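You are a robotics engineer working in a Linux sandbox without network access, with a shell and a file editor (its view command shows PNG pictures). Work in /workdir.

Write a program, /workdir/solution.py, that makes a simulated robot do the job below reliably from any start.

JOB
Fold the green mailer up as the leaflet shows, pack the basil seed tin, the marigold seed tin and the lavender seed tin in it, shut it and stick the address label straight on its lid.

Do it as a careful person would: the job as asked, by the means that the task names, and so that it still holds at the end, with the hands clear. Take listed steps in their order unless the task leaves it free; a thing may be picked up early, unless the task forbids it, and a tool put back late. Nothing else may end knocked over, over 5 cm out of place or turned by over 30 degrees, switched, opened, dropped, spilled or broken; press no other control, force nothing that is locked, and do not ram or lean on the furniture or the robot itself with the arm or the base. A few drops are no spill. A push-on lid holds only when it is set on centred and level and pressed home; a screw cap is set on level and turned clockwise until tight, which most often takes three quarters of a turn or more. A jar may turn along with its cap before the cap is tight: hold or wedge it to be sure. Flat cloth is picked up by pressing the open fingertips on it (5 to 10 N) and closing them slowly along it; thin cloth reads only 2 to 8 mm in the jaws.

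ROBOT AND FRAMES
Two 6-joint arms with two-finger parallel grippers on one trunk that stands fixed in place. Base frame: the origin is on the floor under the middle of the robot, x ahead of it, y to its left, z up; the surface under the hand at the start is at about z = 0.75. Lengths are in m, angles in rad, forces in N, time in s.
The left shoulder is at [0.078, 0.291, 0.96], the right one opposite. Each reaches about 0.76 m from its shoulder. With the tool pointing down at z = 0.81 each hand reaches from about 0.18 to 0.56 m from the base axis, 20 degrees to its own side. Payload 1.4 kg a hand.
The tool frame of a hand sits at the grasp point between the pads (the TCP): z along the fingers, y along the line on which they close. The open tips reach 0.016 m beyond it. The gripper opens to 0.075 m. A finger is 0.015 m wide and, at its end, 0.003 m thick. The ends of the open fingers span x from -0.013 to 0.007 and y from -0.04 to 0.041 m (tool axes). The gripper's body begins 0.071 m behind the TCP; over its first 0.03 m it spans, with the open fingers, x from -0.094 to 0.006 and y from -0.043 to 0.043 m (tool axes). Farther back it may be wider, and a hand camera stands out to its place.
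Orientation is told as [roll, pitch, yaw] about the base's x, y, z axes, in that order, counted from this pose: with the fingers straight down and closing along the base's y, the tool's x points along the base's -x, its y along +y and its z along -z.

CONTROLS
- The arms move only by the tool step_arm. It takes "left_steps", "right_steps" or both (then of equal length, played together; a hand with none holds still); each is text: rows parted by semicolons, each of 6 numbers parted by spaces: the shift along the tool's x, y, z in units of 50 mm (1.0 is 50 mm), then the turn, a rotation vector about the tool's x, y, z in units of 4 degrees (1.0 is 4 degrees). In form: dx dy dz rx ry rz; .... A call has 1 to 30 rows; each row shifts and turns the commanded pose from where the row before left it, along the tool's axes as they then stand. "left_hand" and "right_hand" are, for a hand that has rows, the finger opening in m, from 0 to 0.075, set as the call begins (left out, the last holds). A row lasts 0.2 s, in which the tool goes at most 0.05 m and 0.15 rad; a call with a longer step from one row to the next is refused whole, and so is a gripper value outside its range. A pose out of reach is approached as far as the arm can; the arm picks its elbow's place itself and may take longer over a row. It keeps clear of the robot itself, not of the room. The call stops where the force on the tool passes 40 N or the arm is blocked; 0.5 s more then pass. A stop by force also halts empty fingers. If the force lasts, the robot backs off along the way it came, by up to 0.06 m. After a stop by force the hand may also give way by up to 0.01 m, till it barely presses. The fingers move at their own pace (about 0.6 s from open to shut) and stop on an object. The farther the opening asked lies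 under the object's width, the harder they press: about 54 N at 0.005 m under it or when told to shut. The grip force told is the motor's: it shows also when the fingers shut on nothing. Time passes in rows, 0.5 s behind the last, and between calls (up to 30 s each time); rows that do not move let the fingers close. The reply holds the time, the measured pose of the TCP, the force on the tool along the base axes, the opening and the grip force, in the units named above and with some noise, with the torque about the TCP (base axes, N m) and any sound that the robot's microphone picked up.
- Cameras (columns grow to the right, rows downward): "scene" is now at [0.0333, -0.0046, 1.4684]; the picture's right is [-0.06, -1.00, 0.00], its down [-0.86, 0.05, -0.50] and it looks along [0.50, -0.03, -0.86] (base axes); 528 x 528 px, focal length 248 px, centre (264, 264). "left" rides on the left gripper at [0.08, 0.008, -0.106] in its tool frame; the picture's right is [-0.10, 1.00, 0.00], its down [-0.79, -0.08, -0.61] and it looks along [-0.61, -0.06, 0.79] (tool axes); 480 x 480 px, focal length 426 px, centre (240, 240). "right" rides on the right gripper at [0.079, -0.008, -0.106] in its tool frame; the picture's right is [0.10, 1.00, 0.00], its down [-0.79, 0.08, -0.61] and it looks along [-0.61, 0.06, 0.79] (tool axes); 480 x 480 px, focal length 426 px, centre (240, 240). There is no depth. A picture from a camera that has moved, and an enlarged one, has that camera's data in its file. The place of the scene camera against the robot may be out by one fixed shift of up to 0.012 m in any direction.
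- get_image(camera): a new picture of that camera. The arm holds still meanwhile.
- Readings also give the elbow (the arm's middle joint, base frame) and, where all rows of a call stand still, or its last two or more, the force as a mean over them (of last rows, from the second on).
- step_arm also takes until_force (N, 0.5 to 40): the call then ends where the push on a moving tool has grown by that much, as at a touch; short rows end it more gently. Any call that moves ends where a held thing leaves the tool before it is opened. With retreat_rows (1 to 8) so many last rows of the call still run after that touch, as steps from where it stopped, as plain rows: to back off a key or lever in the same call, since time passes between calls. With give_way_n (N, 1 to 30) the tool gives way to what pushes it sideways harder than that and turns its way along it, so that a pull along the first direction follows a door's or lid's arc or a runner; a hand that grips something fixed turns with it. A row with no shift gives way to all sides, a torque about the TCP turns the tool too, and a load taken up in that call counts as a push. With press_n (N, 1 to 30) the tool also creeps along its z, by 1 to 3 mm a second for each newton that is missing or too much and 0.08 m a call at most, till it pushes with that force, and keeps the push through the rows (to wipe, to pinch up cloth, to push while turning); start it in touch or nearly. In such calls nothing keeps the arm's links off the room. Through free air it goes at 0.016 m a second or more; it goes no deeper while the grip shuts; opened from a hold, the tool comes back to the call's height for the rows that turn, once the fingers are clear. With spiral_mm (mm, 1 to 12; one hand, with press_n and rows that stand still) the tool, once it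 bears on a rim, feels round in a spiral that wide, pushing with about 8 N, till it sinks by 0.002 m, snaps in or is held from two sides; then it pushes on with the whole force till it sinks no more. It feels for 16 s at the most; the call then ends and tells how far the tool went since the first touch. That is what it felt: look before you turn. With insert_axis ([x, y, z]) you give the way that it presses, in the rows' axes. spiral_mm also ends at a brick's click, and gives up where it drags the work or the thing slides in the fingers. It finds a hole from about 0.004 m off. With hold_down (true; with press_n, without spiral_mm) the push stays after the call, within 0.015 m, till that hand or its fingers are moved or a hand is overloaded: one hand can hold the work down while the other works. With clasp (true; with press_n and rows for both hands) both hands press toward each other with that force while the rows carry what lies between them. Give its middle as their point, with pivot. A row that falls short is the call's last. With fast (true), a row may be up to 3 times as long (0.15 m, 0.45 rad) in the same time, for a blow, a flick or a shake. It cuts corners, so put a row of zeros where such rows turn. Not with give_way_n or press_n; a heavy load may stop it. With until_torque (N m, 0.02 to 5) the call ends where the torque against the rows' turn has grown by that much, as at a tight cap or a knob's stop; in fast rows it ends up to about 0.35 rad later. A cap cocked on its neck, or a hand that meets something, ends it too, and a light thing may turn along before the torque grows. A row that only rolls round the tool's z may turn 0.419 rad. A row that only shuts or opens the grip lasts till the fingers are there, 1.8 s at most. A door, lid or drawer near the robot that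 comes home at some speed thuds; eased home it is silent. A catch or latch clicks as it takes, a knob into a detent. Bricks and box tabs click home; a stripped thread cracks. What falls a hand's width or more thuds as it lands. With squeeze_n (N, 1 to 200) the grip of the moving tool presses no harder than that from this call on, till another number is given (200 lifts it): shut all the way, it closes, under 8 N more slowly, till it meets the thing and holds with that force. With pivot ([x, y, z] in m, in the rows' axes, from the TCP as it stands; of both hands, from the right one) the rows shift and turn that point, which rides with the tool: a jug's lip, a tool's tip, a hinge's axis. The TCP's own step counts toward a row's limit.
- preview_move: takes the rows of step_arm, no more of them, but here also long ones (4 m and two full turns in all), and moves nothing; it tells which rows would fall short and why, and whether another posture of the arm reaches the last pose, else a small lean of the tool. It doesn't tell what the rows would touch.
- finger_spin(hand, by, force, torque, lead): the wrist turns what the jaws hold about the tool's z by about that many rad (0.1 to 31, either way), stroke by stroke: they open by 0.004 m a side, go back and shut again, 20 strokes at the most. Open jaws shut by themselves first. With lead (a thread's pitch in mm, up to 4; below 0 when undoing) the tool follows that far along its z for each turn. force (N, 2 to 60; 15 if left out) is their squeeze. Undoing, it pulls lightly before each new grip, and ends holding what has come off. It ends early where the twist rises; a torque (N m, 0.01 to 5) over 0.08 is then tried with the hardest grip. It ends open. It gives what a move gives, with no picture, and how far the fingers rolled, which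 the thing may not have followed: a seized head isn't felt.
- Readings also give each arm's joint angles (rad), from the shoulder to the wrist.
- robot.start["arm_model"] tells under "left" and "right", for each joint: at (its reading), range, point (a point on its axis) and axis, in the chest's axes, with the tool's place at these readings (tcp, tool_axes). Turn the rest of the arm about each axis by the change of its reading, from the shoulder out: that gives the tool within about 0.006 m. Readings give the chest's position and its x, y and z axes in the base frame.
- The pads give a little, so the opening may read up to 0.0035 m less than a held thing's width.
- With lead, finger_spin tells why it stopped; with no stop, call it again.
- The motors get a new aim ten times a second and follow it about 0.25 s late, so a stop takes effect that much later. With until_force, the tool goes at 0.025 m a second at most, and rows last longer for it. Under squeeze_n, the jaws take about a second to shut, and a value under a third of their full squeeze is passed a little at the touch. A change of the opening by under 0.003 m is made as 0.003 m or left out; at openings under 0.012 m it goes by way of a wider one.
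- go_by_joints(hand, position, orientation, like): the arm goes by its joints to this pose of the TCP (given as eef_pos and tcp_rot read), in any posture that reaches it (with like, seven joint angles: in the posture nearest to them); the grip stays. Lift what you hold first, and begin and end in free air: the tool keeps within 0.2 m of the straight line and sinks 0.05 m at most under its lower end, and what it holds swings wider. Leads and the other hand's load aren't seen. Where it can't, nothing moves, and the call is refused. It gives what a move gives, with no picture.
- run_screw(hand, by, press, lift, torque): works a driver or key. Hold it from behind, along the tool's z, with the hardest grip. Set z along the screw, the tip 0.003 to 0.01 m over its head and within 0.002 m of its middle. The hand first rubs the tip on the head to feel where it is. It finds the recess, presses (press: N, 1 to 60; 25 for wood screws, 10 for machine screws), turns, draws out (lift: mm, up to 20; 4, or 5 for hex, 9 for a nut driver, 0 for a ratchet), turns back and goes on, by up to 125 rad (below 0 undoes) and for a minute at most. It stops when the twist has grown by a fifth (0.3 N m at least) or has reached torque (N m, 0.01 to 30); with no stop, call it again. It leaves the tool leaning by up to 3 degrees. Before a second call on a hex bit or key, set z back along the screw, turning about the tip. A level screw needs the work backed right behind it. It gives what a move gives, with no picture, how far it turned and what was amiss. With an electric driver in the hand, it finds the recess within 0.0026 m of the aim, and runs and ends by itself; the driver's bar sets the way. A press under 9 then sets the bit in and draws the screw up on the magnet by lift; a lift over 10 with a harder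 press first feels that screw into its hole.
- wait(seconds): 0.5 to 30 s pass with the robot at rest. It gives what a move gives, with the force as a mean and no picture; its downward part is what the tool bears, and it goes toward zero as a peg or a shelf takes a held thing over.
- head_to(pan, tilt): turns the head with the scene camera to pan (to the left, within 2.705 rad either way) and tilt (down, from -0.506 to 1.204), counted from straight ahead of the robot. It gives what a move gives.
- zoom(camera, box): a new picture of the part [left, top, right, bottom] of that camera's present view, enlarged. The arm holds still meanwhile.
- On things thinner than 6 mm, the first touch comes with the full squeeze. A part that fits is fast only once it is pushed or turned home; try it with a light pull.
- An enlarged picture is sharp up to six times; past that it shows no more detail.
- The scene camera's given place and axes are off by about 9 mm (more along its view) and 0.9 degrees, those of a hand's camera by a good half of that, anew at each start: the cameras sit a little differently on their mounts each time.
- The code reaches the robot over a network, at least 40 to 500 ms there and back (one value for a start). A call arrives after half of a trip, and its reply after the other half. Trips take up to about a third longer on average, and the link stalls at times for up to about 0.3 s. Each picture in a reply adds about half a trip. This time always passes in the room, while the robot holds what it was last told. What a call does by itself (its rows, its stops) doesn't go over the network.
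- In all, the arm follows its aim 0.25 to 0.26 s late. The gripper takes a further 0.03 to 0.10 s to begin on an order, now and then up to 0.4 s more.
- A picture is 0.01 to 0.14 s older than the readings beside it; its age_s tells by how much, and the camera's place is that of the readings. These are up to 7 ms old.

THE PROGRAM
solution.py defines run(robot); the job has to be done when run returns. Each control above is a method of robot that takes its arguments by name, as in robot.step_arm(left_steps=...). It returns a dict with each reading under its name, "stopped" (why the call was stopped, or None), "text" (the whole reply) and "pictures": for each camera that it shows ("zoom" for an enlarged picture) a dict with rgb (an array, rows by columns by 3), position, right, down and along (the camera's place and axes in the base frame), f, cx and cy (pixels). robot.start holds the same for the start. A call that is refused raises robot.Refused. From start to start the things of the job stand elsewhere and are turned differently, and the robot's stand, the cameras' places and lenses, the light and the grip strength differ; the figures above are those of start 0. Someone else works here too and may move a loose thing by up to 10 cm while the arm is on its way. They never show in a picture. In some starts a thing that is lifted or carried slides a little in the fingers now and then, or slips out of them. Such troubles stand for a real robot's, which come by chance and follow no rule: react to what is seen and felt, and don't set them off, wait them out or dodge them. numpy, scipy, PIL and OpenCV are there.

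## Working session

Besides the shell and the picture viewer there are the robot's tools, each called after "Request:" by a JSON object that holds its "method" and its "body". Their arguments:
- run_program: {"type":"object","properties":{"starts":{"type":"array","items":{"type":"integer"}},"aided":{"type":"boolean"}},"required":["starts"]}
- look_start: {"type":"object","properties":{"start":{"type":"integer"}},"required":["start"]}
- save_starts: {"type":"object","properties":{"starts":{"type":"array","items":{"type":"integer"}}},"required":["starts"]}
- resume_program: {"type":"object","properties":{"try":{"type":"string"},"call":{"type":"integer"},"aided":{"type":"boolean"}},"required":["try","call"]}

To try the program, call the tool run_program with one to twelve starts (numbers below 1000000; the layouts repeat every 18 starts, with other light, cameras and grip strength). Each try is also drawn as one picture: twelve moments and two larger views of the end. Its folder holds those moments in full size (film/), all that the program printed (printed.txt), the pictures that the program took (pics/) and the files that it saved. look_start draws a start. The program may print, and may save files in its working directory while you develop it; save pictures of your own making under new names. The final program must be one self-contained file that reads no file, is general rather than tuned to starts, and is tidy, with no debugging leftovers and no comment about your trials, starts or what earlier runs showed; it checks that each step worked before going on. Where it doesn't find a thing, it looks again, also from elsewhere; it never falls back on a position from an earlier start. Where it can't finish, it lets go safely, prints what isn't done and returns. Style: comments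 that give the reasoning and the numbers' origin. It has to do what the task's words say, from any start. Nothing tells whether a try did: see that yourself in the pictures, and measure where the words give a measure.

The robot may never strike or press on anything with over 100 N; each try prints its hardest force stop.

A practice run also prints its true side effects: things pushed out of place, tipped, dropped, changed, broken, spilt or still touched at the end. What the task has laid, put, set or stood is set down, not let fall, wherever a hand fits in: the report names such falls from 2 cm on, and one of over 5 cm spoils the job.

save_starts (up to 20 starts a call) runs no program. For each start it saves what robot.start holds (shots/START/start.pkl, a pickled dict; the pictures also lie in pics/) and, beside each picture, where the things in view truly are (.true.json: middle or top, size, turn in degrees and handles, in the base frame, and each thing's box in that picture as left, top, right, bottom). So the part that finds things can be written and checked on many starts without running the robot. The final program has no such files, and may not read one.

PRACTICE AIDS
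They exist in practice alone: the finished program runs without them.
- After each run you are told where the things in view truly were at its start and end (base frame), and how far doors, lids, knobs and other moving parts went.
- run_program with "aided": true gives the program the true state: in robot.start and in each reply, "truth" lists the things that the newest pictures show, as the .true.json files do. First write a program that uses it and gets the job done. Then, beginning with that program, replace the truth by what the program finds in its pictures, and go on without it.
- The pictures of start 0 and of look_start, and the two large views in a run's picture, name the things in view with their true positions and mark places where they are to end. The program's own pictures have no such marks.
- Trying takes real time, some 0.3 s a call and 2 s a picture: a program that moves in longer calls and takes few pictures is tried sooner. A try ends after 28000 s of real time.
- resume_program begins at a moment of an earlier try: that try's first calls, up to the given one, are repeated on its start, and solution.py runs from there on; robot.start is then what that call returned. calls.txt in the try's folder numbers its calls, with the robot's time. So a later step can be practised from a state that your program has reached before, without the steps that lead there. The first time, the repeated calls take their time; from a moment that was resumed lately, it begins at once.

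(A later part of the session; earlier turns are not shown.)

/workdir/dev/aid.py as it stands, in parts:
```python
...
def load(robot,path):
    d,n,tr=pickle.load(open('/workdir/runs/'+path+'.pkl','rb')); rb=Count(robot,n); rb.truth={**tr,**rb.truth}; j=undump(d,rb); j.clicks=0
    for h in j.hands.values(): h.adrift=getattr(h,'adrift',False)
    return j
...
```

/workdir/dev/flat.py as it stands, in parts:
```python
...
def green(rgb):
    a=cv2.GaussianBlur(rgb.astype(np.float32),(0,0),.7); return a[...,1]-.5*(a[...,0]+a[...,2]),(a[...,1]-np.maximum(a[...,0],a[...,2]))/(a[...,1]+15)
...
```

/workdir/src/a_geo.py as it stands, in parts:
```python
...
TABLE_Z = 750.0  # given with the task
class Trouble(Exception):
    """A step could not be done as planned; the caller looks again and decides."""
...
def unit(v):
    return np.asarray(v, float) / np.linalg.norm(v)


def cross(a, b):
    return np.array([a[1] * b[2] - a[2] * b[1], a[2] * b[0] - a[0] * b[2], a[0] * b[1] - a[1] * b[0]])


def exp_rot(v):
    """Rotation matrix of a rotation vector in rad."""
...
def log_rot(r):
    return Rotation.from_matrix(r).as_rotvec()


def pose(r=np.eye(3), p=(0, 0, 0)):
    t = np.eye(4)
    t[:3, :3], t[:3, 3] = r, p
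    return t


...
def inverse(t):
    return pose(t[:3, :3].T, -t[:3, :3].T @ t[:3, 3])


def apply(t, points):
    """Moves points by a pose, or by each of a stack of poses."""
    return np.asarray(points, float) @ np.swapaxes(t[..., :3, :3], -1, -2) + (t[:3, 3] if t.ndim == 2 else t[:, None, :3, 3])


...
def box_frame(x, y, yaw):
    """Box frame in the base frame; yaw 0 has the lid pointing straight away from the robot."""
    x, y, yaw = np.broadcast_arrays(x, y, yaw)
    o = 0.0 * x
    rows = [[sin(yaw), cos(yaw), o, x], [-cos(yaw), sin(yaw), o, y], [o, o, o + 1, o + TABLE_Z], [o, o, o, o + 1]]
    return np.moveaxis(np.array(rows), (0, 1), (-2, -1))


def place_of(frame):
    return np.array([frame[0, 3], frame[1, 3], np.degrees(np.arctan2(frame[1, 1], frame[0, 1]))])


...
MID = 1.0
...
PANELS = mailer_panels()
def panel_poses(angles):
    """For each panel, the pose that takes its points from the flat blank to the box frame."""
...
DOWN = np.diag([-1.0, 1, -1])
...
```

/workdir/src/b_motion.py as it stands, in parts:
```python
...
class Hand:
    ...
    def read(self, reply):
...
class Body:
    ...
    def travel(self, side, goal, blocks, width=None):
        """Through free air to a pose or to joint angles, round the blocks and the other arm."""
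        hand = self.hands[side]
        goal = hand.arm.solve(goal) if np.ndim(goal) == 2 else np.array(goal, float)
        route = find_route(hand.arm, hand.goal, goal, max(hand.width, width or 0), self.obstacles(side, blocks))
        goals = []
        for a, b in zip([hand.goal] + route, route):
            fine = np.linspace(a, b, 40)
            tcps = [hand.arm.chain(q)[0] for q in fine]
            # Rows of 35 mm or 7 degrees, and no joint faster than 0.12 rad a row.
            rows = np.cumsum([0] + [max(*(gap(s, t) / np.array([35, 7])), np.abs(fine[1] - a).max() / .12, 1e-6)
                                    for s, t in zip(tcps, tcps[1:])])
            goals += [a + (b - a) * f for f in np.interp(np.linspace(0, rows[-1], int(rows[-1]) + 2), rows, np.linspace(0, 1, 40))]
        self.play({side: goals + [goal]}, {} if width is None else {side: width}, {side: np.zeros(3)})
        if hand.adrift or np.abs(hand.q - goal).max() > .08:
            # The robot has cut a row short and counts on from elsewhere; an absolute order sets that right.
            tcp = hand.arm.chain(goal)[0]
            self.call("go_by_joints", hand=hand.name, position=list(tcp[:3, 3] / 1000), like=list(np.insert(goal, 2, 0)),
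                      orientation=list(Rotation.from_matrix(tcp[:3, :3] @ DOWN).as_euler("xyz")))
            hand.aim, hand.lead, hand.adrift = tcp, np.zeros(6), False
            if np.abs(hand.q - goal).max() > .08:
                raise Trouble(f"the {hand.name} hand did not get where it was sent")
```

Request:
{"method": "run_program", "body": {"starts": [18,19,20,21,22,23], "aided": true}}

```text
start 18: the program ran to its end; ended at 10 s after 8 calls; force stops 0; side effects: none; picture: runs/073_start18/film.png
truly, at the start (base frame, m): green mailer middle [0.395, -0.069, 0.751], turned -108.0 degrees; basil seed tin middle [0.405, 0.325, 0.782], turned -89.0 degrees; green mailer inside top [0.399, -0.07, 0.752], turned -108.0 degrees; marigold seed tin middle [0.407, 0.249, 0.782], turned -89.0 degrees; lavender seed tin middle [0.481, 0.327, 0.782], turned -89.0 degrees; address label middle [0.474, -0.37, 0.825], turned -90.0 degrees; green mailer front wall middle [0.321, -0.045, 0.751], turned to 0.0 degrees (shut 90.0, open 0.0); green mailer right front ear middle [0.289, -0.146, 0.751], turned to -0.0 degrees (shut 90.0, open 0.0); green mailer right outer wall middle [0.361, -0.174, 0.751], turned to -0.0 degrees (shut 90.0, open 0.0); green mailer right wall top middle [0.352, -0.2, 0.751], turned to 0.0 degrees (shut 90.0, open 0.0); green mailer left front ear middle [0.355, 0.056, 0.751], turned to -0.0 degrees (shut 90.0, open 0.0); green mailer right inner wall middle [0.344, -0.226, 0.751], turned to 0.0 degrees (shut 90.0, open 0.0); green mailer back wall middle [0.47, -0.093, 0.751], turned to -0.0 degrees (shut 90.0, open 0.0); green mailer right back ear middle [0.435, -0.194, 0.751], turned to 0.0 degrees (shut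 90.0, open 0.0); green mailer left outer wall middle [0.429, 0.037, 0.751], turned to -0.0 degrees (shut 90.0, open 0.0); green mailer left wall top middle [0.438, 0.063, 0.751], turned to 0.0 degrees (shut 90.0, open 0.0)
truly, at the end (base frame, m): green mailer middle [0.395, -0.069, 0.751], turned -108.0 degrees; basil seed tin middle [0.405, 0.325, 0.782], turned -89.0 degrees; green mailer inside top [0.399, -0.07, 0.752], turned -108.0 degrees; marigold seed tin middle [0.407, 0.249, 0.782], turned -89.0 degrees; lavender seed tin middle [0.481, 0.327, 0.782], turned -89.0 degrees; address label middle [0.474, -0.37, 0.825], turned -90.0 degrees; seed tin tray middle [0.444, 0.288, 0.765], turned -89.0 degrees; green mailer right inner wall middle [0.344, -0.226, 0.751], turned to 0.0 degrees (shut 90.0, open 0.0); label feeder middle [0.51, -0.37, 0.787], turned -90.0 degrees; green mailer right wall top middle [0.352, -0.2, 0.751], turned to 0.0 degrees (shut 90.0, open 0.0); tomato seed tin middle [0.483, 0.251, 0.782], turned -89.0 degrees; green mailer right outer wall middle [0.361, -0.174, 0.751], turned to -0.0 degrees (shut 90.0, open 0.0); green mailer right front ear middle [0.289, -0.146, 0.751], turned to -0.0 degrees (shut 90.0, open 0.0); grey mouse scroll wheel middle [0.417, -0.776, 0.777], turned to 0.0 degrees (shut 0.0, open 360.0); calculator zero key middle [0.566, -0.594, 0.766], slid to -0.0 (shut 0.0, open 0.002); green mailer right back ear middle [0.435, -0.194, 0.751], turned to 0.0 degrees (shut 90.0, open 0.0)
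truly, parts that move: green mailer front wall turns from 90 (shut) to 0 (open) degrees: 0 at the start, 0 to 0 on the way, 0 at the end; green mailer right front ear turns from 90 (shut) to 0 (open) degrees: -0 at the start, -0 to -0 on the way, -0 at the end; green mailer right outer wall turns from 90 (shut) to 0 (open) degrees: -0 at the start, -0 to -0 on the way, -0 at the end; green mailer right wall top turns from 90 (shut) to 0 (open) degrees: 0 at the start, 0 to 0 on the way, 0 at the end; green mailer left front ear turns from 90 (shut) to 0 (open) degrees: -0 at the start, -0 to -0 on the way, -0 at the end; green mailer right inner wall turns from 90 (shut) to 0 (open) degrees: 0 at the start, 0 to 0 on the way, 0 at the end; green mailer back wall turns from 90 (shut) to 0 (open) degrees: -0 at the start, -0 to -0 on the way, -0 at the end; green mailer right back ear turns from 90 (shut) to 0 (open) degrees: 0 at the start, 0 to 0 on the way, 0 at the end
   SAYS 4 taken

start 19: the program ran to its end; ended at 9 s after 8 calls; force stops 0; side effects: none; picture: runs/073_start19/film.png
truly, at the start (base frame, m): green mailer middle [0.396, -0.032, 0.751], turned -62.0 degrees; basil seed tin middle [0.401, 0.333, 0.782], turned -85.0 degrees; green mailer inside top [0.399, -0.03, 0.752], turned -62.0 degrees; marigold seed tin middle [0.408, 0.257, 0.782], turned -85.0 degrees; lavender seed tin middle [0.476, 0.339, 0.782], turned -85.0 degrees; address label middle [0.474, -0.37, 0.825], turned -90.0 degrees; green mailer left inner wall middle [0.317, 0.114, 0.751], turned to 0.0 degrees (shut 90.0, open 0.0); label feeder middle [0.51, -0.37, 0.787], turned -90.0 degrees; green mailer left wall top middle [0.33, 0.09, 0.751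], turned to 0.0 degrees (shut 90.0, open 0.0); green mailer left outer wall middle [0.343, 0.066, 0.751], turned to -0.0 degrees (shut 90.0, open 0.0); seed tin tray middle [0.442, 0.298, 0.765], turned -85.0 degrees; green mailer left back ear middle [0.413, 0.099, 0.751], turned to 0.0 degrees (shut 90.0, open 0.0); green mailer left front ear middle [0.277, 0.026, 0.751], turned to -0.0 degrees (shut 90.0, open 0.0); tomato seed tin middle [0.483, 0.264, 0.782], turned -85.0 degrees; green mailer left lid wing middle [0.489, 0.128, 0.751], turned to 0.0 degrees (shut 90.0, open 0.0); green mailer right front ear middle [0.379, -0.162, 0.751], turned to -0.0 degrees (shut 90.0, open 0.0)
truly, at the end (base frame, m): green mailer middle [0.396, -0.032, 0.751], turned -62.0 degrees; basil seed tin middle [0.401, 0.333, 0.782], turned -85.0 degrees; green mailer inside top [0.399, -0.03, 0.752], turned -62.0 degrees; marigold seed tin middle [0.408, 0.257, 0.782], turned -85.0 degrees; lavender seed tin middle [0.476, 0.339, 0.782], turned -85.0 degrees; address label middle [0.474, -0.37, 0.825], turned -90.0 degrees; seed tin tray middle [0.442, 0.298, 0.765], turned -85.0 degrees; label feeder middle [0.51, -0.37, 0.787], turned -90.0 degrees; tomato seed tin middle [0.483, 0.264, 0.782], turned -85.0 degrees; grey mouse scroll wheel middle [0.417, -0.776, 0.777], turned to 0.0 degrees (shut 0.0, open 360.0); green mailer right front ear middle [0.379, -0.162, 0.751], turned to -0.0 degrees (shut 90.0, open 0.0); green mailer left inner wall middle [0.317, 0.114, 0.751], turned to 0.0 degrees (shut 90.0, open 0.0); grey mouse middle [0.4, -0.8, 0.769], turned 145.0 degrees; calculator point key middle [0.566, -0.618, 0.766], slid to -0.0 (shut 0.0, open 0.002);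 calculator equals key middle [0.566, -0.642, 0.766], slid to -0.0 (shut 0.0, open 0.002)
truly, parts that move: green mailer left inner wall turns from 90 (shut) to 0 (open) degrees: 0 at the start, 0 to 0 on the way, 0 at the end; green mailer left wall top turns from 90 (shut) to 0 (open) degrees: 0 at the start, 0 to 0 on the way, 0 at the end; green mailer left outer wall turns from 90 (shut) to 0 (open) degrees: -0 at the start, -0 to -0 on the way, -0 at the end; green mailer left back ear turns from 90 (shut) to 0 (open) degrees: 0 at the start, 0 to 0 on the way, 0 at the end; green mailer left front ear turns from 90 (shut) to 0 (open) degrees: -0 at the start, -0 to -0 on the way, -0 at the end; green mailer left lid wing turns from 90 (shut) to 0 (open) degrees: 0 at the start, 0 to 0 on the way, 0 at the end; green mailer right front ear turns from 90 (shut) to 0 (open) degrees: -0 at the start, -0 to -0 on the way, -0 at the end; green mailer back wall turns from 90 (shut) to 0 (open) degrees: -0 at the start, -0 to -0 on the way, -0 at the end
   SAYS 4 taken

start 20: the program ran to its end; ended at 8 s after 8 calls; force stops 0; side effects: none; picture: runs/073_start20/film.png
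truly, at the start (base frame, m): green mailer middle [0.408, -0.004, 0.751], turned -129.0 degrees; basil seed tin middle [0.418, 0.389, 0.782], turned -95.0 degrees; green mailer inside top [0.411, -0.007, 0.752], turned -129.0 degrees; marigold seed tin middle [0.411, 0.313, 0.782], turned -95.0 degrees; lavender seed tin middle [0.494, 0.382, 0.782], turned -95.0 degrees; address label middle [0.474, -0.37, 0.825], turned -90.0 degrees; green mailer left front ear middle [0.415, 0.127, 0.751], turned to -0.0 degrees (shut 90.0, open 0.0); label feeder middle [0.51, -0.37, 0.787], turned -90.0 degrees; green mailer front wall middle [0.347, 0.045, 0.751], turned to 0.0 degrees (shut 90.0, open 0.0); tomato seed tin middle [0.487, 0.306, 0.782], turned -95.0 degrees; green mailer left outer wall middle [0.478, 0.082, 0.751], turned to -0.0 degrees (shut 90.0, open 0.0); seed tin tray middle [0.453, 0.347, 0.765], turned -95.0 degrees; green mailer right front ear middle [0.282, -0.039, 0.751], turned to -0.0 degrees (shut 90.0, open 0.0); green mailer left wall top middle [0.495, 0.104, 0.751], turned to 0.0 degrees (shut 90.0, open 0.0); green mailer left inner wall middle [0.512, 0.125, 0.751], turned to 0.0 degrees (shut 90.0, open 0.0); green mailer right inner wall middle [0.305, -0.133, 0.751], turned to 0.0 degrees (shut 90.0, open 0.0)
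truly, at the end (base frame, m): green mailer middle [0.408, -0.004, 0.751], turned -129.0 degrees; basil seed tin middle [0.418, 0.389, 0.782], turned -95.0 degrees; green mailer inside top [0.411, -0.007, 0.752], turned -129.0 degrees; marigold seed tin middle [0.411, 0.313, 0.782], turned -95.0 degrees; lavender seed tin middle [0.494, 0.382, 0.782], turned -95.0 degrees; address label middle [0.474, -0.37, 0.825], turned -90.0 degrees; seed tin tray middle [0.453, 0.347, 0.765], turned -95.0 degrees; label feeder middle [0.51, -0.37, 0.787], turned -90.0 degrees; tomato seed tin middle [0.487, 0.306, 0.782], turned -95.0 degrees; green mailer right inner wall middle [0.305, -0.133, 0.751], turned to 0.0 degrees (shut 90.0, open 0.0); grey mouse scroll wheel middle [0.417, -0.776, 0.777], turned to 0.0 degrees (shut 0.0, open 360.0); calculator zero key middle [0.566, -0.594, 0.766], slid to -0.0 (shut 0.0, open 0.002); green mailer right wall top middle [0.322, -0.112, 0.751], turned to 0.0 degrees (shut 90.0, open 0.0); calculator point key middle [0.566, -0.618, 0.766], slid to -0.0 (shut 0.0, open 0.002); green mailer right back ear middle [0.401, -0.135, 0.751], turned to 0.0 degrees (shut 90.0, open 0.0); grey mouse middle [0.4, -0.8, 0.769], turned 145.0 degrees
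truly, parts that move: green mailer left front ear turns from 90 (shut) to 0 (open) degrees: -0 at the start, -0 to -0 on the way, -0 at the end; green mailer front wall turns from 90 (shut) to 0 (open) degrees: 0 at the start, 0 to 0 on the way, 0 at the end; green mailer left outer wall turns from 90 (shut) to 0 (open) degrees: -0 at the start, -0 to -0 on the way, -0 at the end; green mailer right front ear turns from 90 (shut) to 0 (open) degrees: -0 at the start, -0 to -0 on the way, -0 at the end; green mailer left wall top turns from 90 (shut) to 0 (open) degrees: 0 at the start, 0 to 0 on the way, 0 at the end; green mailer left inner wall turns from 90 (shut) to 0 (open) degrees: 0 at the start, 0 to 0 on the way, 0 at the end; green mailer right inner wall turns from 90 (shut) to 0 (open) degrees: 0 at the start, 0 to 0 on the way, 0 at the end; green mailer right outer wall turns from 90 (shut) to 0 (open) degrees: -0 at the start, -0 to -0 on the way, -0 at the end
   SAYS 4 taken

start 21: the program ran to its end; ended at 7 s after 8 calls; force stops 0; side effects: none; picture: runs/073_start21/film.png
truly, at the start (base frame, m): green mailer middle [0.461, -0.066, 0.751], turned -93.0 degrees; basil seed tin middle [0.474, 0.274, 0.782], turned -87.0 degrees; green mailer inside top [0.465, -0.066, 0.752], turned -93.0 degrees; marigold seed tin middle [0.478, 0.198, 0.782], turned -87.0 degrees; lavender seed tin middle [0.55, 0.278, 0.782], turned -87.0 degrees; address label middle [0.524, -0.42, 0.825], turned -90.0 degrees; label feeder middle [0.56, -0.42, 0.787], turned -90.0 degrees; green mailer right inner wall middle [0.453, -0.231, 0.751], turned to 0.0 degrees (shut 90.0, open 0.0); green mailer right front ear middle [0.379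, -0.168, 0.751], turned to -0.0 degrees (shut 90.0, open 0.0); green mailer right wall top middle [0.454, -0.204, 0.751], turned to 0.0 degrees (shut 90.0, open 0.0); seed tin tray middle [0.514, 0.238, 0.765], turned -87.0 degrees; green mailer right outer wall middle [0.455, -0.177, 0.751], turned to -0.0 degrees (shut 90.0, open 0.0); tomato seed tin middle [0.554, 0.202, 0.782], turned -87.0 degrees
truly, at the end (base frame, m): green mailer middle [0.461, -0.066, 0.751], turned -93.0 degrees; basil seed tin middle [0.474, 0.274, 0.782], turned -87.0 degrees; green mailer inside top [0.465, -0.066, 0.752], turned -93.0 degrees; marigold seed tin middle [0.478, 0.198, 0.782], turned -87.0 degrees; lavender seed tin middle [0.55, 0.278, 0.782], turned -87.0 degrees; address label middle [0.524, -0.42, 0.825], turned -90.0 degrees; label feeder middle [0.56, -0.42, 0.787], turned -90.0 degrees; green mailer right inner wall middle [0.453, -0.231, 0.751], turned to 0.0 degrees (shut 90.0, open 0.0); green mailer right front ear middle [0.379, -0.168, 0.751], turned to -0.0 degrees (shut 90.0, open 0.0); seed tin tray middle [0.514, 0.238, 0.765], turned -87.0 degrees; green mailer right wall top middle [0.454, -0.204, 0.751], turned to 0.0 degrees (shut 90.0, open 0.0); green mailer right outer wall middle [0.455, -0.177, 0.751], turned to -0.0 degrees (shut 90.0, open 0.0)
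truly, parts that move: green mailer right inner wall turns from 90 (shut) to 0 (open) degrees: 0 at the start, 0 to 0 on the way, 0 at the end; green mailer right front ear turns from 90 (shut) to 0 (open) degrees: -0 at the start, -0 to -0 on the way, -0 at the end; green mailer right wall top turns from 90 (shut) to 0 (open) degrees: 0 at the start, 0 to 0 on the way, 0 at the end; green mailer right outer wall turns from 90 (shut) to 0 (open) degrees: -0 at the start, -0 to -0 on the way, -0 at the end
   SAYS 4 taken

start 22: the program ran to its end; ended at 8 s after 8 calls; force stops 0; side effects: none; picture: runs/073_start22/film.png
truly, at the start (base frame, m): green mailer middle [0.336, -0.229, 0.751], turned -111.0 degrees; basil seed tin middle [0.356, 0.179, 0.782], turned -90.0 degrees; green mailer inside top [0.339, -0.23, 0.752], turned -111.0 degrees; marigold seed tin middle [0.356, 0.103, 0.782], turned -90.0 degrees; lavender seed tin middle [0.432, 0.18, 0.782], turned -90.0 degrees; address label middle [0.424, -0.52, 0.825], turned -90.0 degrees; green mailer front wall middle [0.263, -0.201, 0.751], turned to 0.0 degrees (shut 90.0, open 0.0); green mailer back wall middle [0.409, -0.257, 0.751], turned to -0.0 degrees (shut 90.0, open 0.0); green mailer left outer wall middle [0.376, -0.125, 0.751], turned to -0.0 degrees (shut 90.0, open 0.0); green mailer right outer wall middle [0.296, -0.332, 0.751], turned to -0.0 degrees (shut 90.0, open 0.0); green mailer left front ear middle [0.302, -0.102, 0.751], turned to -0.0 degrees (shut 90.0, open 0.0); green mailer right front ear middle [0.226, -0.3, 0.751], turned to -0.0 degrees (shut 90.0, open 0.0); green mailer left back ear middle [0.446, -0.157, 0.751], turned to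 0.0 degrees (shut 90.0, open 0.0); green mailer left wall top middle [0.386, -0.1, 0.751], turned to 0.0 degrees (shut 90.0, open 0.0); green mailer right back ear middle [0.369, -0.356, 0.751], turned to 0.0 degrees (shut 90.0, open 0.0); green mailer right wall top middle [0.286, -0.358, 0.751], turned to 0.0 degrees (shut 90.0, open 0.0)
truly, at the end (base frame, m): green mailer middle [0.336, -0.229, 0.751], turned -111.0 degrees; basil seed tin middle [0.356, 0.179, 0.782], turned -90.0 degrees; green mailer inside top [0.339, -0.23, 0.752], turned -111.0 degrees; marigold seed tin middle [0.356, 0.103, 0.782], turned -90.0 degrees; lavender seed tin middle [0.432, 0.18, 0.782], turned -90.0 degrees; address label middle [0.424, -0.52, 0.825], turned -90.0 degrees; green mailer right inner wall middle [0.276, -0.383, 0.751], turned to 0.0 degrees (shut 90.0, open 0.0); green mailer right wall top middle [0.286, -0.358, 0.751], turned to 0.0 degrees (shut 90.0, open 0.0); green mailer right outer wall middle [0.296, -0.332, 0.751], turned to -0.0 degrees (shut 90.0, open 0.0); green mailer right front ear middle [0.226, -0.3, 0.751], turned to -0.0 degrees (shut 90.0, open 0.0); green mailer right back ear middle [0.369, -0.356, 0.751], turned to 0.0 degrees (shut 90.0, open 0.0); label feeder middle [0.46, -0.52, 0.787], turned -90.0 degrees; green mailer right lid wing middle [0.448, -0.375, 0.751], turned to 0.0 degrees (shut 90.0, open 0.0); green mailer front wall middle [0.263, -0.201, 0.751], turned to 0.0 degrees (shut 90.0, open 0.0); green mailer back wall middle [0.409, -0.257, 0.751], turned to -0.0 degrees (shut 90.0, open 0.0); green mailer lid middle [0.481, -0.285, 0.751], turned to -0.0 degrees (shut 90.0, open 0.0)
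truly, parts that move: green mailer front wall turns from 90 (shut) to 0 (open) degrees: 0 at the start, 0 to 0 on the way, 0 at the end; green mailer back wall turns from 90 (shut) to 0 (open) degrees: -0 at the start, -0 to -0 on the way, -0 at the end; green mailer left outer wall turns from 90 (shut) to 0 (open) degrees: -0 at the start, -0 to -0 on the way, -0 at the end; green mailer right outer wall turns from 90 (shut) to 0 (open) degrees: -0 at the start, -0 to -0 on the way, -0 at the end; green mailer left front ear turns from 90 (shut) to 0 (open) degrees: -0 at the start, -0 to -0 on the way, -0 at the end; green mailer right front ear turns from 90 (shut) to 0 (open) degrees: -0 at the start, -0 to -0 on the way, -0 at the end; green mailer left back ear turns from 90 (shut) to 0 (open) degrees: 0 at the start, 0 to 0 on the way, 0 at the end; green mailer left wall top turns from 90 (shut) to 0 (open) degrees: 0 at the start, 0 to 0 on the way, 0 at the end
   SAYS 4 taken

start 23: the program ran to its end; ended at 11 s after 8 calls; force stops 0; side effects: none; picture: runs/073_start23/film.png
truly, at the start (base frame, m): green mailer middle [0.411, -0.179, 0.751], turned -120.0 degrees; basil seed tin middle [0.409, 0.191, 0.782], turned -87.0 degrees; green mailer inside top [0.414, -0.181, 0.752], turned -120.0 degrees; marigold seed tin middle [0.414, 0.116, 0.782], turned -87.0 degrees; lavender seed tin middle [0.485, 0.196, 0.782], turned -87.0 degrees; address label middle [0.474, -0.52, 0.825], turned -90.0 degrees; green mailer right front ear middle [0.291, -0.233, 0.751], turned to -0.0 degrees (shut 90.0, open 0.0); green mailer right outer wall middle [0.356, -0.275, 0.751], turned to -0.0 degrees (shut 90.0, open 0.0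); green mailer front wall middle [0.343, -0.14, 0.751], turned to 0.0 degrees (shut 90.0, open 0.0); green mailer right wall top middle [0.342, -0.299, 0.751], turned to 0.0 degrees (shut 90.0, open 0.0); green mailer right inner wall middle [0.329, -0.322, 0.751], turned to 0.0 degrees (shut 90.0, open 0.0); green mailer right back ear middle [0.425, -0.31, 0.751], turned to 0.0 degrees (shut 90.0, open 0.0); green mailer back wall middle [0.479, -0.218, 0.751], turned to -0.0 degrees (shut 90.0, open 0.0); green mailer left front ear middle [0.396, -0.048, 0.751], turned to -0.0 degrees (shut 90.0, open 0.0); green mailer left outer wall middle [0.465, -0.082, 0.751], turned to -0.0 degrees (shut 90.0, open 0.0); green mailer right lid wing middle [0.5, -0.34, 0.751], turned to 0.0 degrees (shut 90.0, open 0.0)
truly, at the end (base frame, m): green mailer middle [0.411, -0.179, 0.751], turned -120.0 degrees; basil seed tin middle [0.409, 0.191, 0.782], turned -87.0 degrees; green mailer inside top [0.414, -0.181, 0.752], turned -120.0 degrees; marigold seed tin middle [0.414, 0.116, 0.782], turned -87.0 degrees; lavender seed tin middle [0.485, 0.196, 0.782], turned -87.0 degrees; address label middle [0.474, -0.52, 0.825], turned -90.0 degrees; green mailer right inner wall middle [0.329, -0.322, 0.751], turned to 0.0 degrees (shut 90.0, open 0.0); green mailer right wall top middle [0.342, -0.299, 0.751], turned to 0.0 degrees (shut 90.0, open 0.0); green mailer right outer wall middle [0.356, -0.275, 0.751], turned to -0.0 degrees (shut 90.0, open 0.0); green mailer right front ear middle [0.291, -0.233, 0.751], turned to -0.0 degrees (shut 90.0, open 0.0); green mailer right back ear middle [0.425, -0.31, 0.751], turned to 0.0 degrees (shut 90.0, open 0.0); label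 feeder middle [0.51, -0.52, 0.787], turned -90.0 degrees; green mailer right lid wing middle [0.5, -0.34, 0.751], turned to 0.0 degrees (shut 90.0, open 0.0); green mailer front wall middle [0.343, -0.14, 0.751], turned to 0.0 degrees (shut 90.0, open 0.0); green mailer back wall middle [0.479, -0.218, 0.751], turned to -0.0 degrees (shut 90.0, open 0.0); seed tin tray middle [0.45, 0.156, 0.765], turned -87.0 degrees
truly, parts that move: green mailer right front ear turns from 90 (shut) to 0 (open) degrees: -0 at the start, -0 to -0 on the way, -0 at the end; green mailer right outer wall turns from 90 (shut) to 0 (open) degrees: -0 at the start, -0 to -0 on the way, -0 at the end; green mailer front wall turns from 90 (shut) to 0 (open) degrees: 0 at the start, 0 to 0 on the way, 0 at the end; green mailer right wall top turns from 90 (shut) to 0 (open) degrees: 0 at the start, 0 to 0 on the way, 0 at the end; green mailer right inner wall turns from 90 (shut) to 0 (open) degrees: 0 at the start, 0 to 0 on the way, 0 at the end; green mailer right back ear turns from 90 (shut) to 0 (open) degrees: 0 at the start, 0 to 0 on the way, 0 at the end; green mailer back wall turns from 90 (shut) to 0 (open) degrees: -0 at the start, -0 to -0 on the way, -0 at the end; green mailer left front ear turns from 90 (shut) to 0 (open) degrees: -0 at the start, -0 to -0 on the way, -0 at the end
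   SAYS 4 taken
```

```bash
cd /workdir; ls -la --time-style=full-iso runs/073*/data.pkl runs/073*/solution.py | cut -c30-
```

```text
985 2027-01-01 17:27:55.660553972 +0000 runs/073_start18/data.pkl
878 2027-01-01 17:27:45.458996511 +0000 runs/073_start18/solution.py
116 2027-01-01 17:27:55.482043813 +0000 runs/073_start19/data.pkl
878 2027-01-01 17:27:45.936724472 +0000 runs/073_start19/solution.py
438 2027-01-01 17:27:53.639161839 +0000 runs/073_start20/data.pkl
878 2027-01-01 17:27:44.624953490 +0000 runs/073_start20/solution.py
142 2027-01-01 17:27:53.751161843 +0000 runs/073_start21/data.pkl
878 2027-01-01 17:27:46.033364636 +0000 runs/073_start21/solution.py
222 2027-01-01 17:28:12.310145780 +0000 runs/073_start22/data.pkl
878 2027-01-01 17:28:03.439481579 +0000 runs/073_start22/solution.py
721 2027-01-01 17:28:14.768311184 +0000 runs/073_start23/data.pkl
878 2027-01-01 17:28:04.076909841 +0000 runs/073_start23/solution.py
```

```bash
cd /workdir && python3 - <<'E'
import cv2,numpy as np,pickle
rows=[]
for s in (18,20,22):
    D=pickle.load(open(f'runs/073_start{s}/data.pkl','rb'))
    rows.append(np.hstack([cv2.resize(D[k]['rgb'][...,::-1],(390,390),interpolation=cv2.INTER_AREA) for k in('wide','mailer','tray','label')]))
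cv2.imwrite('view/a.png',np.vstack(rows))
E
```

```text
(no output)
```

View /workdir/view/a.png

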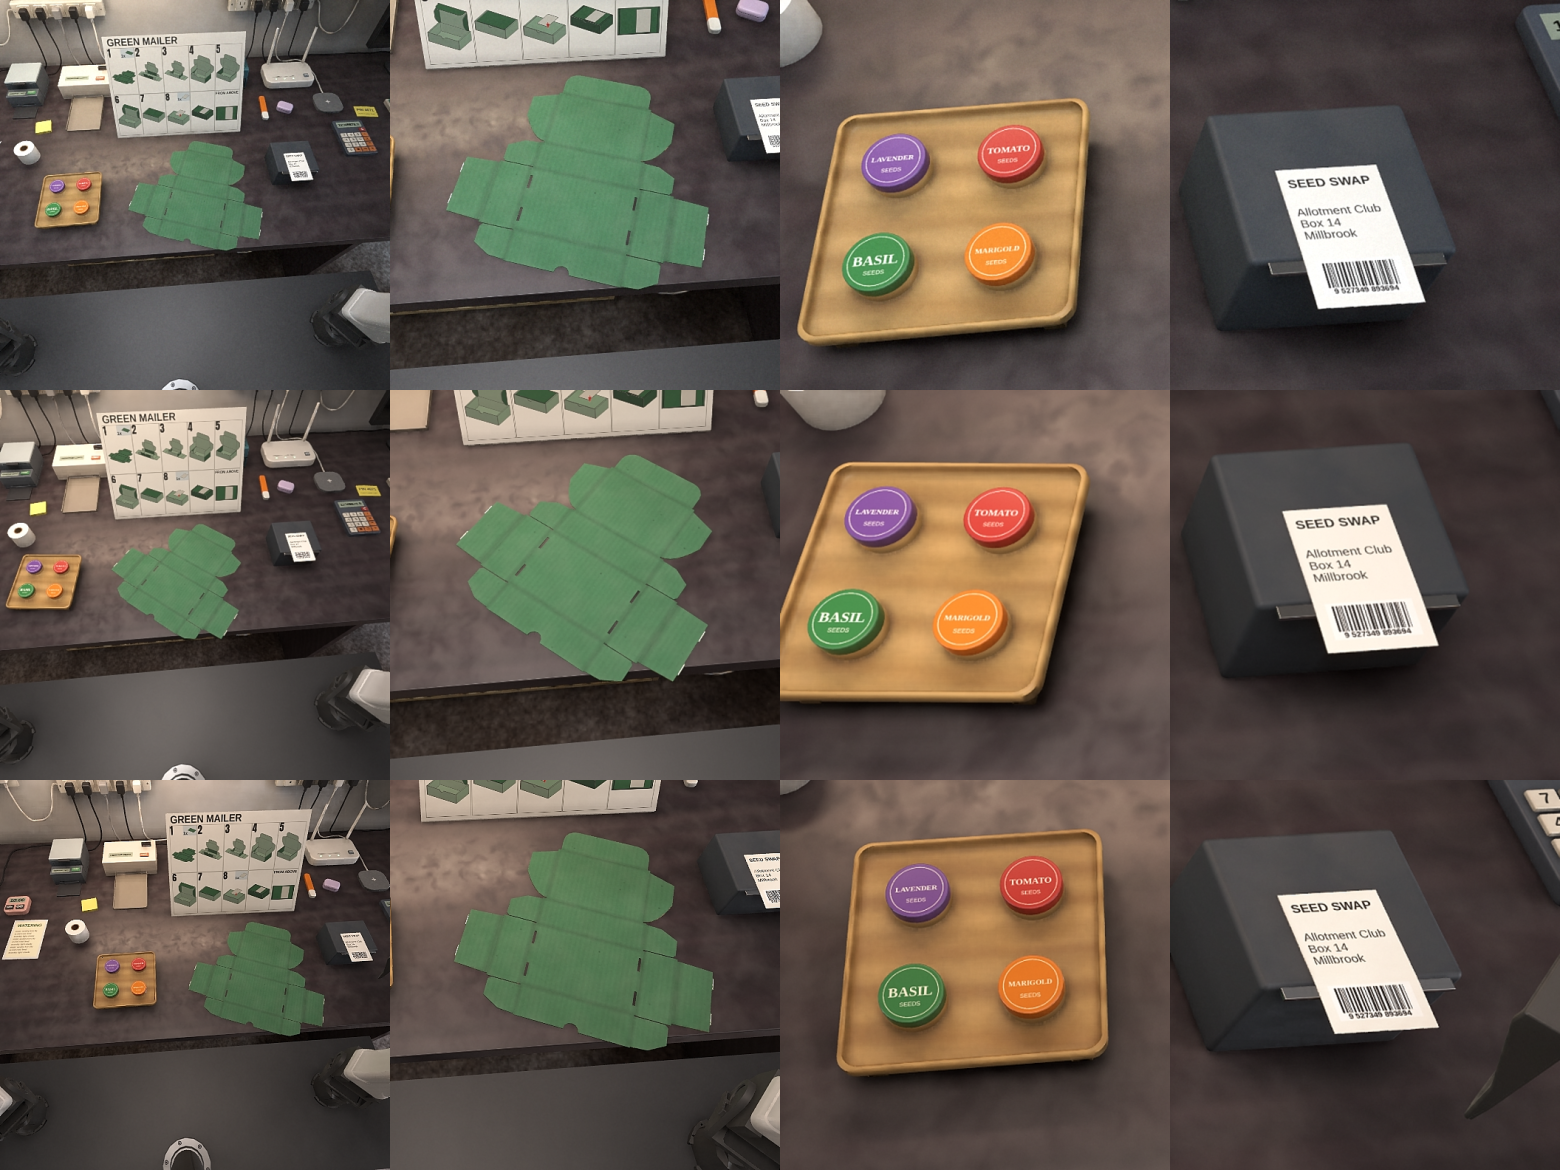

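```bash
cd /workdir && cat > src/c_sight.py <<'E'


# ---------------------------------------------------------------- seeing the mailer

def camera_pose(data):
    axes = Rotation.from_matrix(np.c_[data["right"], data["down"], data["along"]]).as_matrix()
    return pose(axes, np.array(data["position"]) * 1000)


def nudge(x):
    """A small pose from three shifts (mm) and three turns (mrad)."""
    return pose(exp_rot(np.asarray(x[3:]) / 1000), x[:3])


def nudge_of(t):
    return np.r_[t[:3, 3], log_rot(t[:3, :3]) * 1000]


def blobs(mask):
    """The connected parts of a mask, the largest first."""
    count, labels, stats, _ = cv2.connectedComponentsWithStats(mask.astype(np.uint8))
    return [labels == k for k in 1 + np.argsort(-stats[1:, cv2.CC_STAT_AREA])[:12]]


def disc(radius):
    return cv2.getStructuringElement(cv2.MORPH_ELLIPSE, (2 * int(round(radius)) + 1,) * 2)


def tidy(mask, bridge, speck):
    """Closes gaps and then drops specks, each up to the given radius in pixels."""
    return cv2.morphologyEx(cv2.morphologyEx(mask.astype(np.uint8), cv2.MORPH_CLOSE, disc(bridge)), cv2.MORPH_OPEN, disc(speck)) > 0


def sample(image, pixels):
    return map_coordinates(image, [pixels[..., 1], pixels[..., 0]], order=1, mode="nearest")


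class Picture:
    """place is the camera's pose in the base frame, with z along its view."""

    def __init__(self, data, place):
        self.place, self.f, self.centre = place, data["f"], np.array([data["cx"], data["cy"]]) - .5
        self.rgb = cv2.GaussianBlur(np.asarray(data["rgb"], np.float32), (0, 0), .7)
        red, self.level, blue = np.moveaxis(self.rgb, -1, 0)
        self.excess = self.level - (red + blue) / 2
        # The card reads about 0.35 on this scale in light and in shade, table and robot 0 or less.
        self.green = (self.level - np.maximum(red, blue)) / (self.level + 15) > .1

    def project(self, points, place=None):
        seen = apply(inverse(self.place if place is None else place), points)
        return self.centre + self.f * seen[..., :2] / np.maximum(seen[..., 2:], 1)

    def cast(self, pixels, z):
        """The points at height z that are seen at these pixels."""
        pixels = np.asarray(pixels, float)
        rays = np.concatenate([(pixels - self.centre) / self.f, np.ones_like(pixels[..., :1])], -1) @ self.place[:3, :3].T
        return self.place[:3, 3] + rays * (z - self.place[2, 3]) / rays[..., 2:]

    def scale(self, point):
        """Pixels per mm at a point."""
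        return self.f / apply(inverse(self.place), point)[2]

    def shows(self, pixels):
        return ((pixels > 3) & (pixels < len(self.rgb) - 4)).all(-1)

    def top_view(self, xs, ys, z):
        """Colours on a level grid; rows go with xs and columns with ys."""
        pixels = self.project(np.stack(np.broadcast_arrays(xs[:, None], ys, z), -1)).astype(np.float32)
        return cv2.remap(self.rgb, pixels, None, cv2.INTER_LINEAR)

    def mailer(self):
        """The largest green patch; the card's tan cut edges are bridged."""
        found = blobs(tidy(self.green, 2, 1))
        if not found:
            raise Trouble("the mailer is not in view")
        return found[0]

    def silhouette(self, frame, angles):
        poses, mask = panel_poses(angles), np.zeros(self.green.shape, np.uint8)
        for name, (_, _, _, outline) in PANELS.items():
            cv2.fillConvexPoly(mask, np.int32(self.project(apply(frame @ poses[name], outline)) * 8), 1, shift=3)
        return mask > 0


def blank_map():
    """The number of the panel at each mm of the flat blank, whose origin is at (300, 300)."""
    ys, xs = np.mgrid[-300:300, -300:300]
    numbers = np.full(xs.shape, -1)
    for number, (_, _, _, outline) in enumerate(PANELS.values()):
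        inside = [(b[0] - a[0]) * (ys - a[1]) >= (b[1] - a[1]) * (xs - a[0]) for a, b in zip(outline, np.roll(outline, -1, 0))]
        numbers[np.all(inside, 0)] = number
    return numbers


BLANK = blank_map()


def panel_at(points):
    index = np.clip(np.rint(np.nan_to_num(points[..., :2])) + 300, 0, 599).astype(int)
    return BLANK[index[..., 1], index[..., 0]]


def edge_samples():
    """Points 6 apart round each panel: the panel's number, the point, the edge's direction, and whether it is cut."""
    rows = []
    for number, (_, _, _, outline) in enumerate(PANELS.values()):
        for a, b in zip(outline, np.roll(outline, -1, 0)):
            count = int(np.linalg.norm(b - a) / 6)
            rows += [(number, a + (b - a) * (k + .5) / count, unit(b - a)) for k in range(count)]
    numbers, points, directions = map(np.array, zip(*rows))
    beyond, names = panel_at(points + 1.2 * np.cross(directions, Z)), list(PANELS)
    hinged = [b >= 0 and (PANELS[names[a]][0] == names[b] or PANELS[names[b]][0] == names[a]) for a, b in zip(numbers, beyond)]
    return numbers, points, directions, ~np.array(hinged)


EDGE_PANEL, EDGE_POINT, EDGE_DIRECTION, EDGE_CUT = edge_samples()


def stacked_poses(angles):
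    return np.array(list(panel_poses(angles).values()))


def carried(poses, points):
    """Each point moved by its own pose."""
    return np.einsum("nij,nj->ni", poses[:, :3, :3], points) + poses[:, :3, 3]


class Edges:
    """The edges of the mailer that a camera should see, and what its picture has near them.
    camera is that camera's pose in the box frame."""

    def __init__(self, picture, camera, angles, radius):
        poses, eye = stacked_poses(angles), camera[:3, 3]
        undo = np.linalg.inv(poses)
        eyes = apply(undo, eye[None])

        def first_card(points):
            """How far along the ray to each point (1 is at the point) it first meets the card."""
            rays = apply(undo, points) - eyes
            way = (MID - eyes[..., 2]) / np.where(np.abs(rays[..., 2]) < 1e-9, 1e-9, rays[..., 2])
            return np.where(panel_at(eyes + way[..., None] * rays) == np.arange(len(poses))[:, None], way, np.inf).min(0)

        # The green ends at the rim of the face that is turned to the camera.
        facing = np.sign(eyes[:, 0, 2] - MID)[EDGE_PANEL]
        flat = EDGE_POINT + np.outer(facing, Z)
        points = carried(poses[EDGE_PANEL], flat)
        rays = points - eye
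        depth = np.linalg.norm(rays, axis=1)
        outward = np.cross(rays, carried(poses[EDGE_PANEL], flat + EDGE_DIRECTION) - points) * facing[:, None]
        outward /= np.linalg.norm(outward, axis=1)[:, None]
        pixels = picture.project(points, camera)
        outer = np.isinf(first_card(points + 2 * outward)) & np.isinf(first_card(points + 4.5 * outward))
        keep = (first_card(points) > 1 - 3 / depth) & picture.shows(pixels) & (outer | EDGE_CUT)
        normals = picture.project(points + outward, camera) - pixels
        self.panel, self.flat, self.outer, self.pixels = EDGE_PANEL[keep], flat[keep], outer[keep], pixels[keep]
        self.normals = normals[keep] / np.linalg.norm(normals[keep], axis=1)[:, None]

        # Across an outer edge the green ends. Across an inner one, it is broken by the tan cut or changes its shade.
        offsets = np.arange(-radius - 1.5, radius + 1.6, .5)
        lines = self.pixels[:, None] + offsets[:, None] * self.normals[:, None]
        excess, level = sample(picture.excess, lines), sample(picture.level, lines)
        ending = (excess[:, :-4] - excess[:, 4:]) / (excess.max(1, keepdims=True).clip(0) + 6)
        shading = np.abs(level[:, :-4] - level[:, 4:]) / (level.max(1, keepdims=True) + 10)
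        response = np.where(self.outer[:, None], ending, np.maximum(ending, 1.5 * shading)) * (excess[:, :-4] > .05 * level[:, :-4] + 1)
        offsets = offsets[2:-2]
        best = 1 + (response * np.exp(-.8 * (offsets / radius) ** 2))[:, 1:-1].argmax(1)
        before, self.strength, after = (response[np.arange(len(best)), best + k] for k in (-1, 0, 1))
        self.offsets = offsets[best] + .5 * np.clip(.5 * (before - after) / np.minimum(before - 2 * self.strength + after, -1e-6), -1, 1)
        self.picture, self.found = picture, self.strength > np.where(self.outer, .25, .15)

    def misses(self, camera, angles, which):
        """How far (pixels) the edges of a mailer in this state lie from those that were found."""
        pixels = self.picture.project(carried(stacked_poses(angles)[self.panel[which]], self.flat[which]), camera)
        return ((pixels - self.pixels[which]) * self.normals[which]).sum(1) - self.offsets[which]


def fit_camera(picture, frame, reach):
    """The camera's pose in the box frame from the outline of the flat blank, which is sought within reach
    pixels, and the covariance of that pose (as a nudge in the box frame). None if the outline does not fit."""
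    camera = inverse(frame) @ picture.place
    for radius in [r for r in (45, 45, 30, 20, 12, 8, 5, 3, 3) if r <= reach]:
        edges = Edges(picture, camera, {}, radius)
        which = edges.outer & edges.found
        if which.sum() < 25:
            return None
        fit = least_squares(lambda x: np.r_[edges.misses(nudge(x) @ camera, {}, which), x * (.1 if radius > 10 else .01)],
                            np.zeros(6), loss="cauchy", f_scale=max(.4, radius / 5))
        camera = nudge(fit.x) @ camera
    if (np.abs(fit.fun[:-6]) < 1).sum() < max(25, .7 * which.sum()):
        return None
    # Neighbouring points err alike, so each counts as a whole pixel off.
    return camera, np.linalg.inv(fit.jac.T @ fit.jac)


def find_mailer(picture, angles, yaws):
    """A rough frame for the mailer from its green patch alone."""
    patch = picture.mailer()

    def middle(mask):
        return picture.cast(np.argwhere(mask).mean(0)[::-1], TABLE_Z)[:2]

    target, options = middle(patch), []
    for yaw in yaws:
        at = target
        for _ in range(2):
            at = at + target - middle(picture.silhouette(box_frame(*at, yaw), angles))
        options.append(((picture.silhouette(box_frame(*at, yaw), angles) ^ patch).sum(), *at, yaw))
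    return box_frame(*min(options)[1:])


def refine_mailer(picture, frame, angles, free, radii):
    """Frame and the free angles fitted to the edges found within ever smaller radii (pixels)."""
    start = np.r_[place_of(frame), [angles[name] for name in free]]

    def state(x):
        return inverse(box_frame(*x[:3])) @ picture.place, {**angles, **dict(zip(free, x[3:]))}

    x = start
    for radius in radii:
        edges = Edges(picture, *state(x), radius)
        weights = np.where(edges.outer, 1, .6)[edges.found]
        x = least_squares(lambda x: np.r_[edges.misses(*state(x), edges.found) * weights, (x - start) * .03], x,
                          loss="cauchy", f_scale=max(.6, radius / 5), max_nfev=6).x
    return box_frame(*x[:3]), state(x)[1]
E
cat > dev/v1.py <<'E'
import pickle,time,sys,glob
exec(''.join(open('/workdir/src/'+f).read() for f in('a_geo.py','b_motion.py','c_sight.py')))
np.set_printoptions(precision=1,suppress=True,linewidth=200)
if __name__=='__main__':
  print(len(EDGE_CUT),EDGE_CUT.sum())
  for s in range(18,24):
    D=pickle.load(open(f'/workdir/runs/073_start{s}/data.pkl','rb')); m=D['truth']['green mailer']; tr=np.array([m['centre'][0]*1000,m['centre'][1]*1000,m['yaw']+90])
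    t=time.time(); P=Picture(D['wide'],camera_pose(D['wide'])); F=find_mailer(P,{},range(-180,180,6)); t1=time.time()
    P=Picture(D['mailer'],camera_pose(D['mailer'])); F2,_=refine_mailer(P,F,{},[],(20,12,6,3)); t2=time.time()
    cam,cov=fit_camera(P,F2,12); t3=time.time()
    E=Edges(P,cam,{},3); w=E.outer&E.found
    print(s,place_of(F)-tr,place_of(F2)-tr,'cam',nudge_of(inverse(P.place)@box_frame(*tr)@cam),'sd',np.sqrt(np.diag(cov)),w.sum(),E.outer.sum(),'%.2f'%np.median(np.abs(E.offsets[w])),'t %.1f %.1f %.1f'%(t1-t,t2-t1,t3-t2))
  D=pickle.load(open('/workdir/runs/006_start3/data.pkl','rb')); o=[]
  for d in D:
    if d['kind']=='right':
        r=d['r']; M=pose(Rotation.from_euler('xyz',r['right_tcp_rot']).as_matrix()@DOWN,np.array(r['right_eef_pos'])*1000); o.append((inverse(M)@camera_pose(d['pic']))[:3,3])
  print(np.array(o).T)
E
python3 dev/v1.py
```

```text
815 278
18 [-22.7  13.7   0. ] [-20.2  14.9  -0.3] cam [10.1  0.3  4.8 25.   2.7 -7. ] sd [0.2 0.4 0.7 2.1 3.6 1.6] 218 221 0.14 t 0.2 0.0 0.1
19 [ 18.1 -14.3   2. ] [14.8 -9.3  0.1] cam [  2.   -0.9   9.2 -21.4 -15.4  11.5] sd [0.2 0.4 0.9 2.4 3.6 1.4] 215 219 0.14 t 0.2 0.0 0.1
20 [ 3.1 10.5  3. ] [0.6 9.4 1.1] cam [-0.6  2.1 23.5 -2.7 16.9  3.5] sd [0.2 0.4 0.9 2.4 3.3 1.3] 215 218 0.15 t 0.2 0.0 0.1
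21 [-11.6  -4.    3. ] [-11.5  -0.7   0.5] cam [-1.7 -4.1  6.9  7.1  0.3  7.1] sd [0.2 0.4 0.7 2.  3.4 1.7] 217 221 0.18 t 0.2 0.0 0.1
22 [16.4  2.7 -3. ] [15.7  1.9 -0.7] cam [ -0.9  12.5  -8.6  -3.8   2.9 -11.8] sd [0.2 0.4 0.7 2.1 3.4 1.6] 217 221 0.16 t 0.2 0.0 0.1
23 [-1.8 11.4  0. ] [-4.1  8.3  1.6] cam [11.   3.  22.5  8.9  6.  16. ] sd [0.2 0.4 0.7 2.  3.1 1.5] 217 221 0.15 t 0.2 0.0 0.1
[[  80.7   81.    80.2   80.6   80.5   79.9   80.2   80.9   80.3   80.7   80.    80.4   80.3   79.9   80.4   79.5   80.8   80.6   80.6   80.7   80.4   79.9   79.5   79.8   80.1   81.2   81.    80.1]
 [  -7.6   -7.8   -6.7   -8.6   -6.8   -6.9   -6.4   -7.1   -6.8   -7.1   -8.8   -7.1   -8.9   -9.    -9.1   -9.    -7.9   -6.3   -7.5   -8.6   -8.1   -8.8   -9.6   -9.2   -9.1   -7.5   -8.5   -6.8]
 [-106.4 -106.3 -106.3 -106.7 -106.6 -106.2 -106.4 -106.1 -106.9 -106.2 -106.3 -106.1 -106.1 -106.4 -106.2 -106.4 -106.1 -106.4 -106.  -105.9 -106.6 -106.3 -106.5 -106.2 -106.3 -105.9 -106.4 -106.2]]
```

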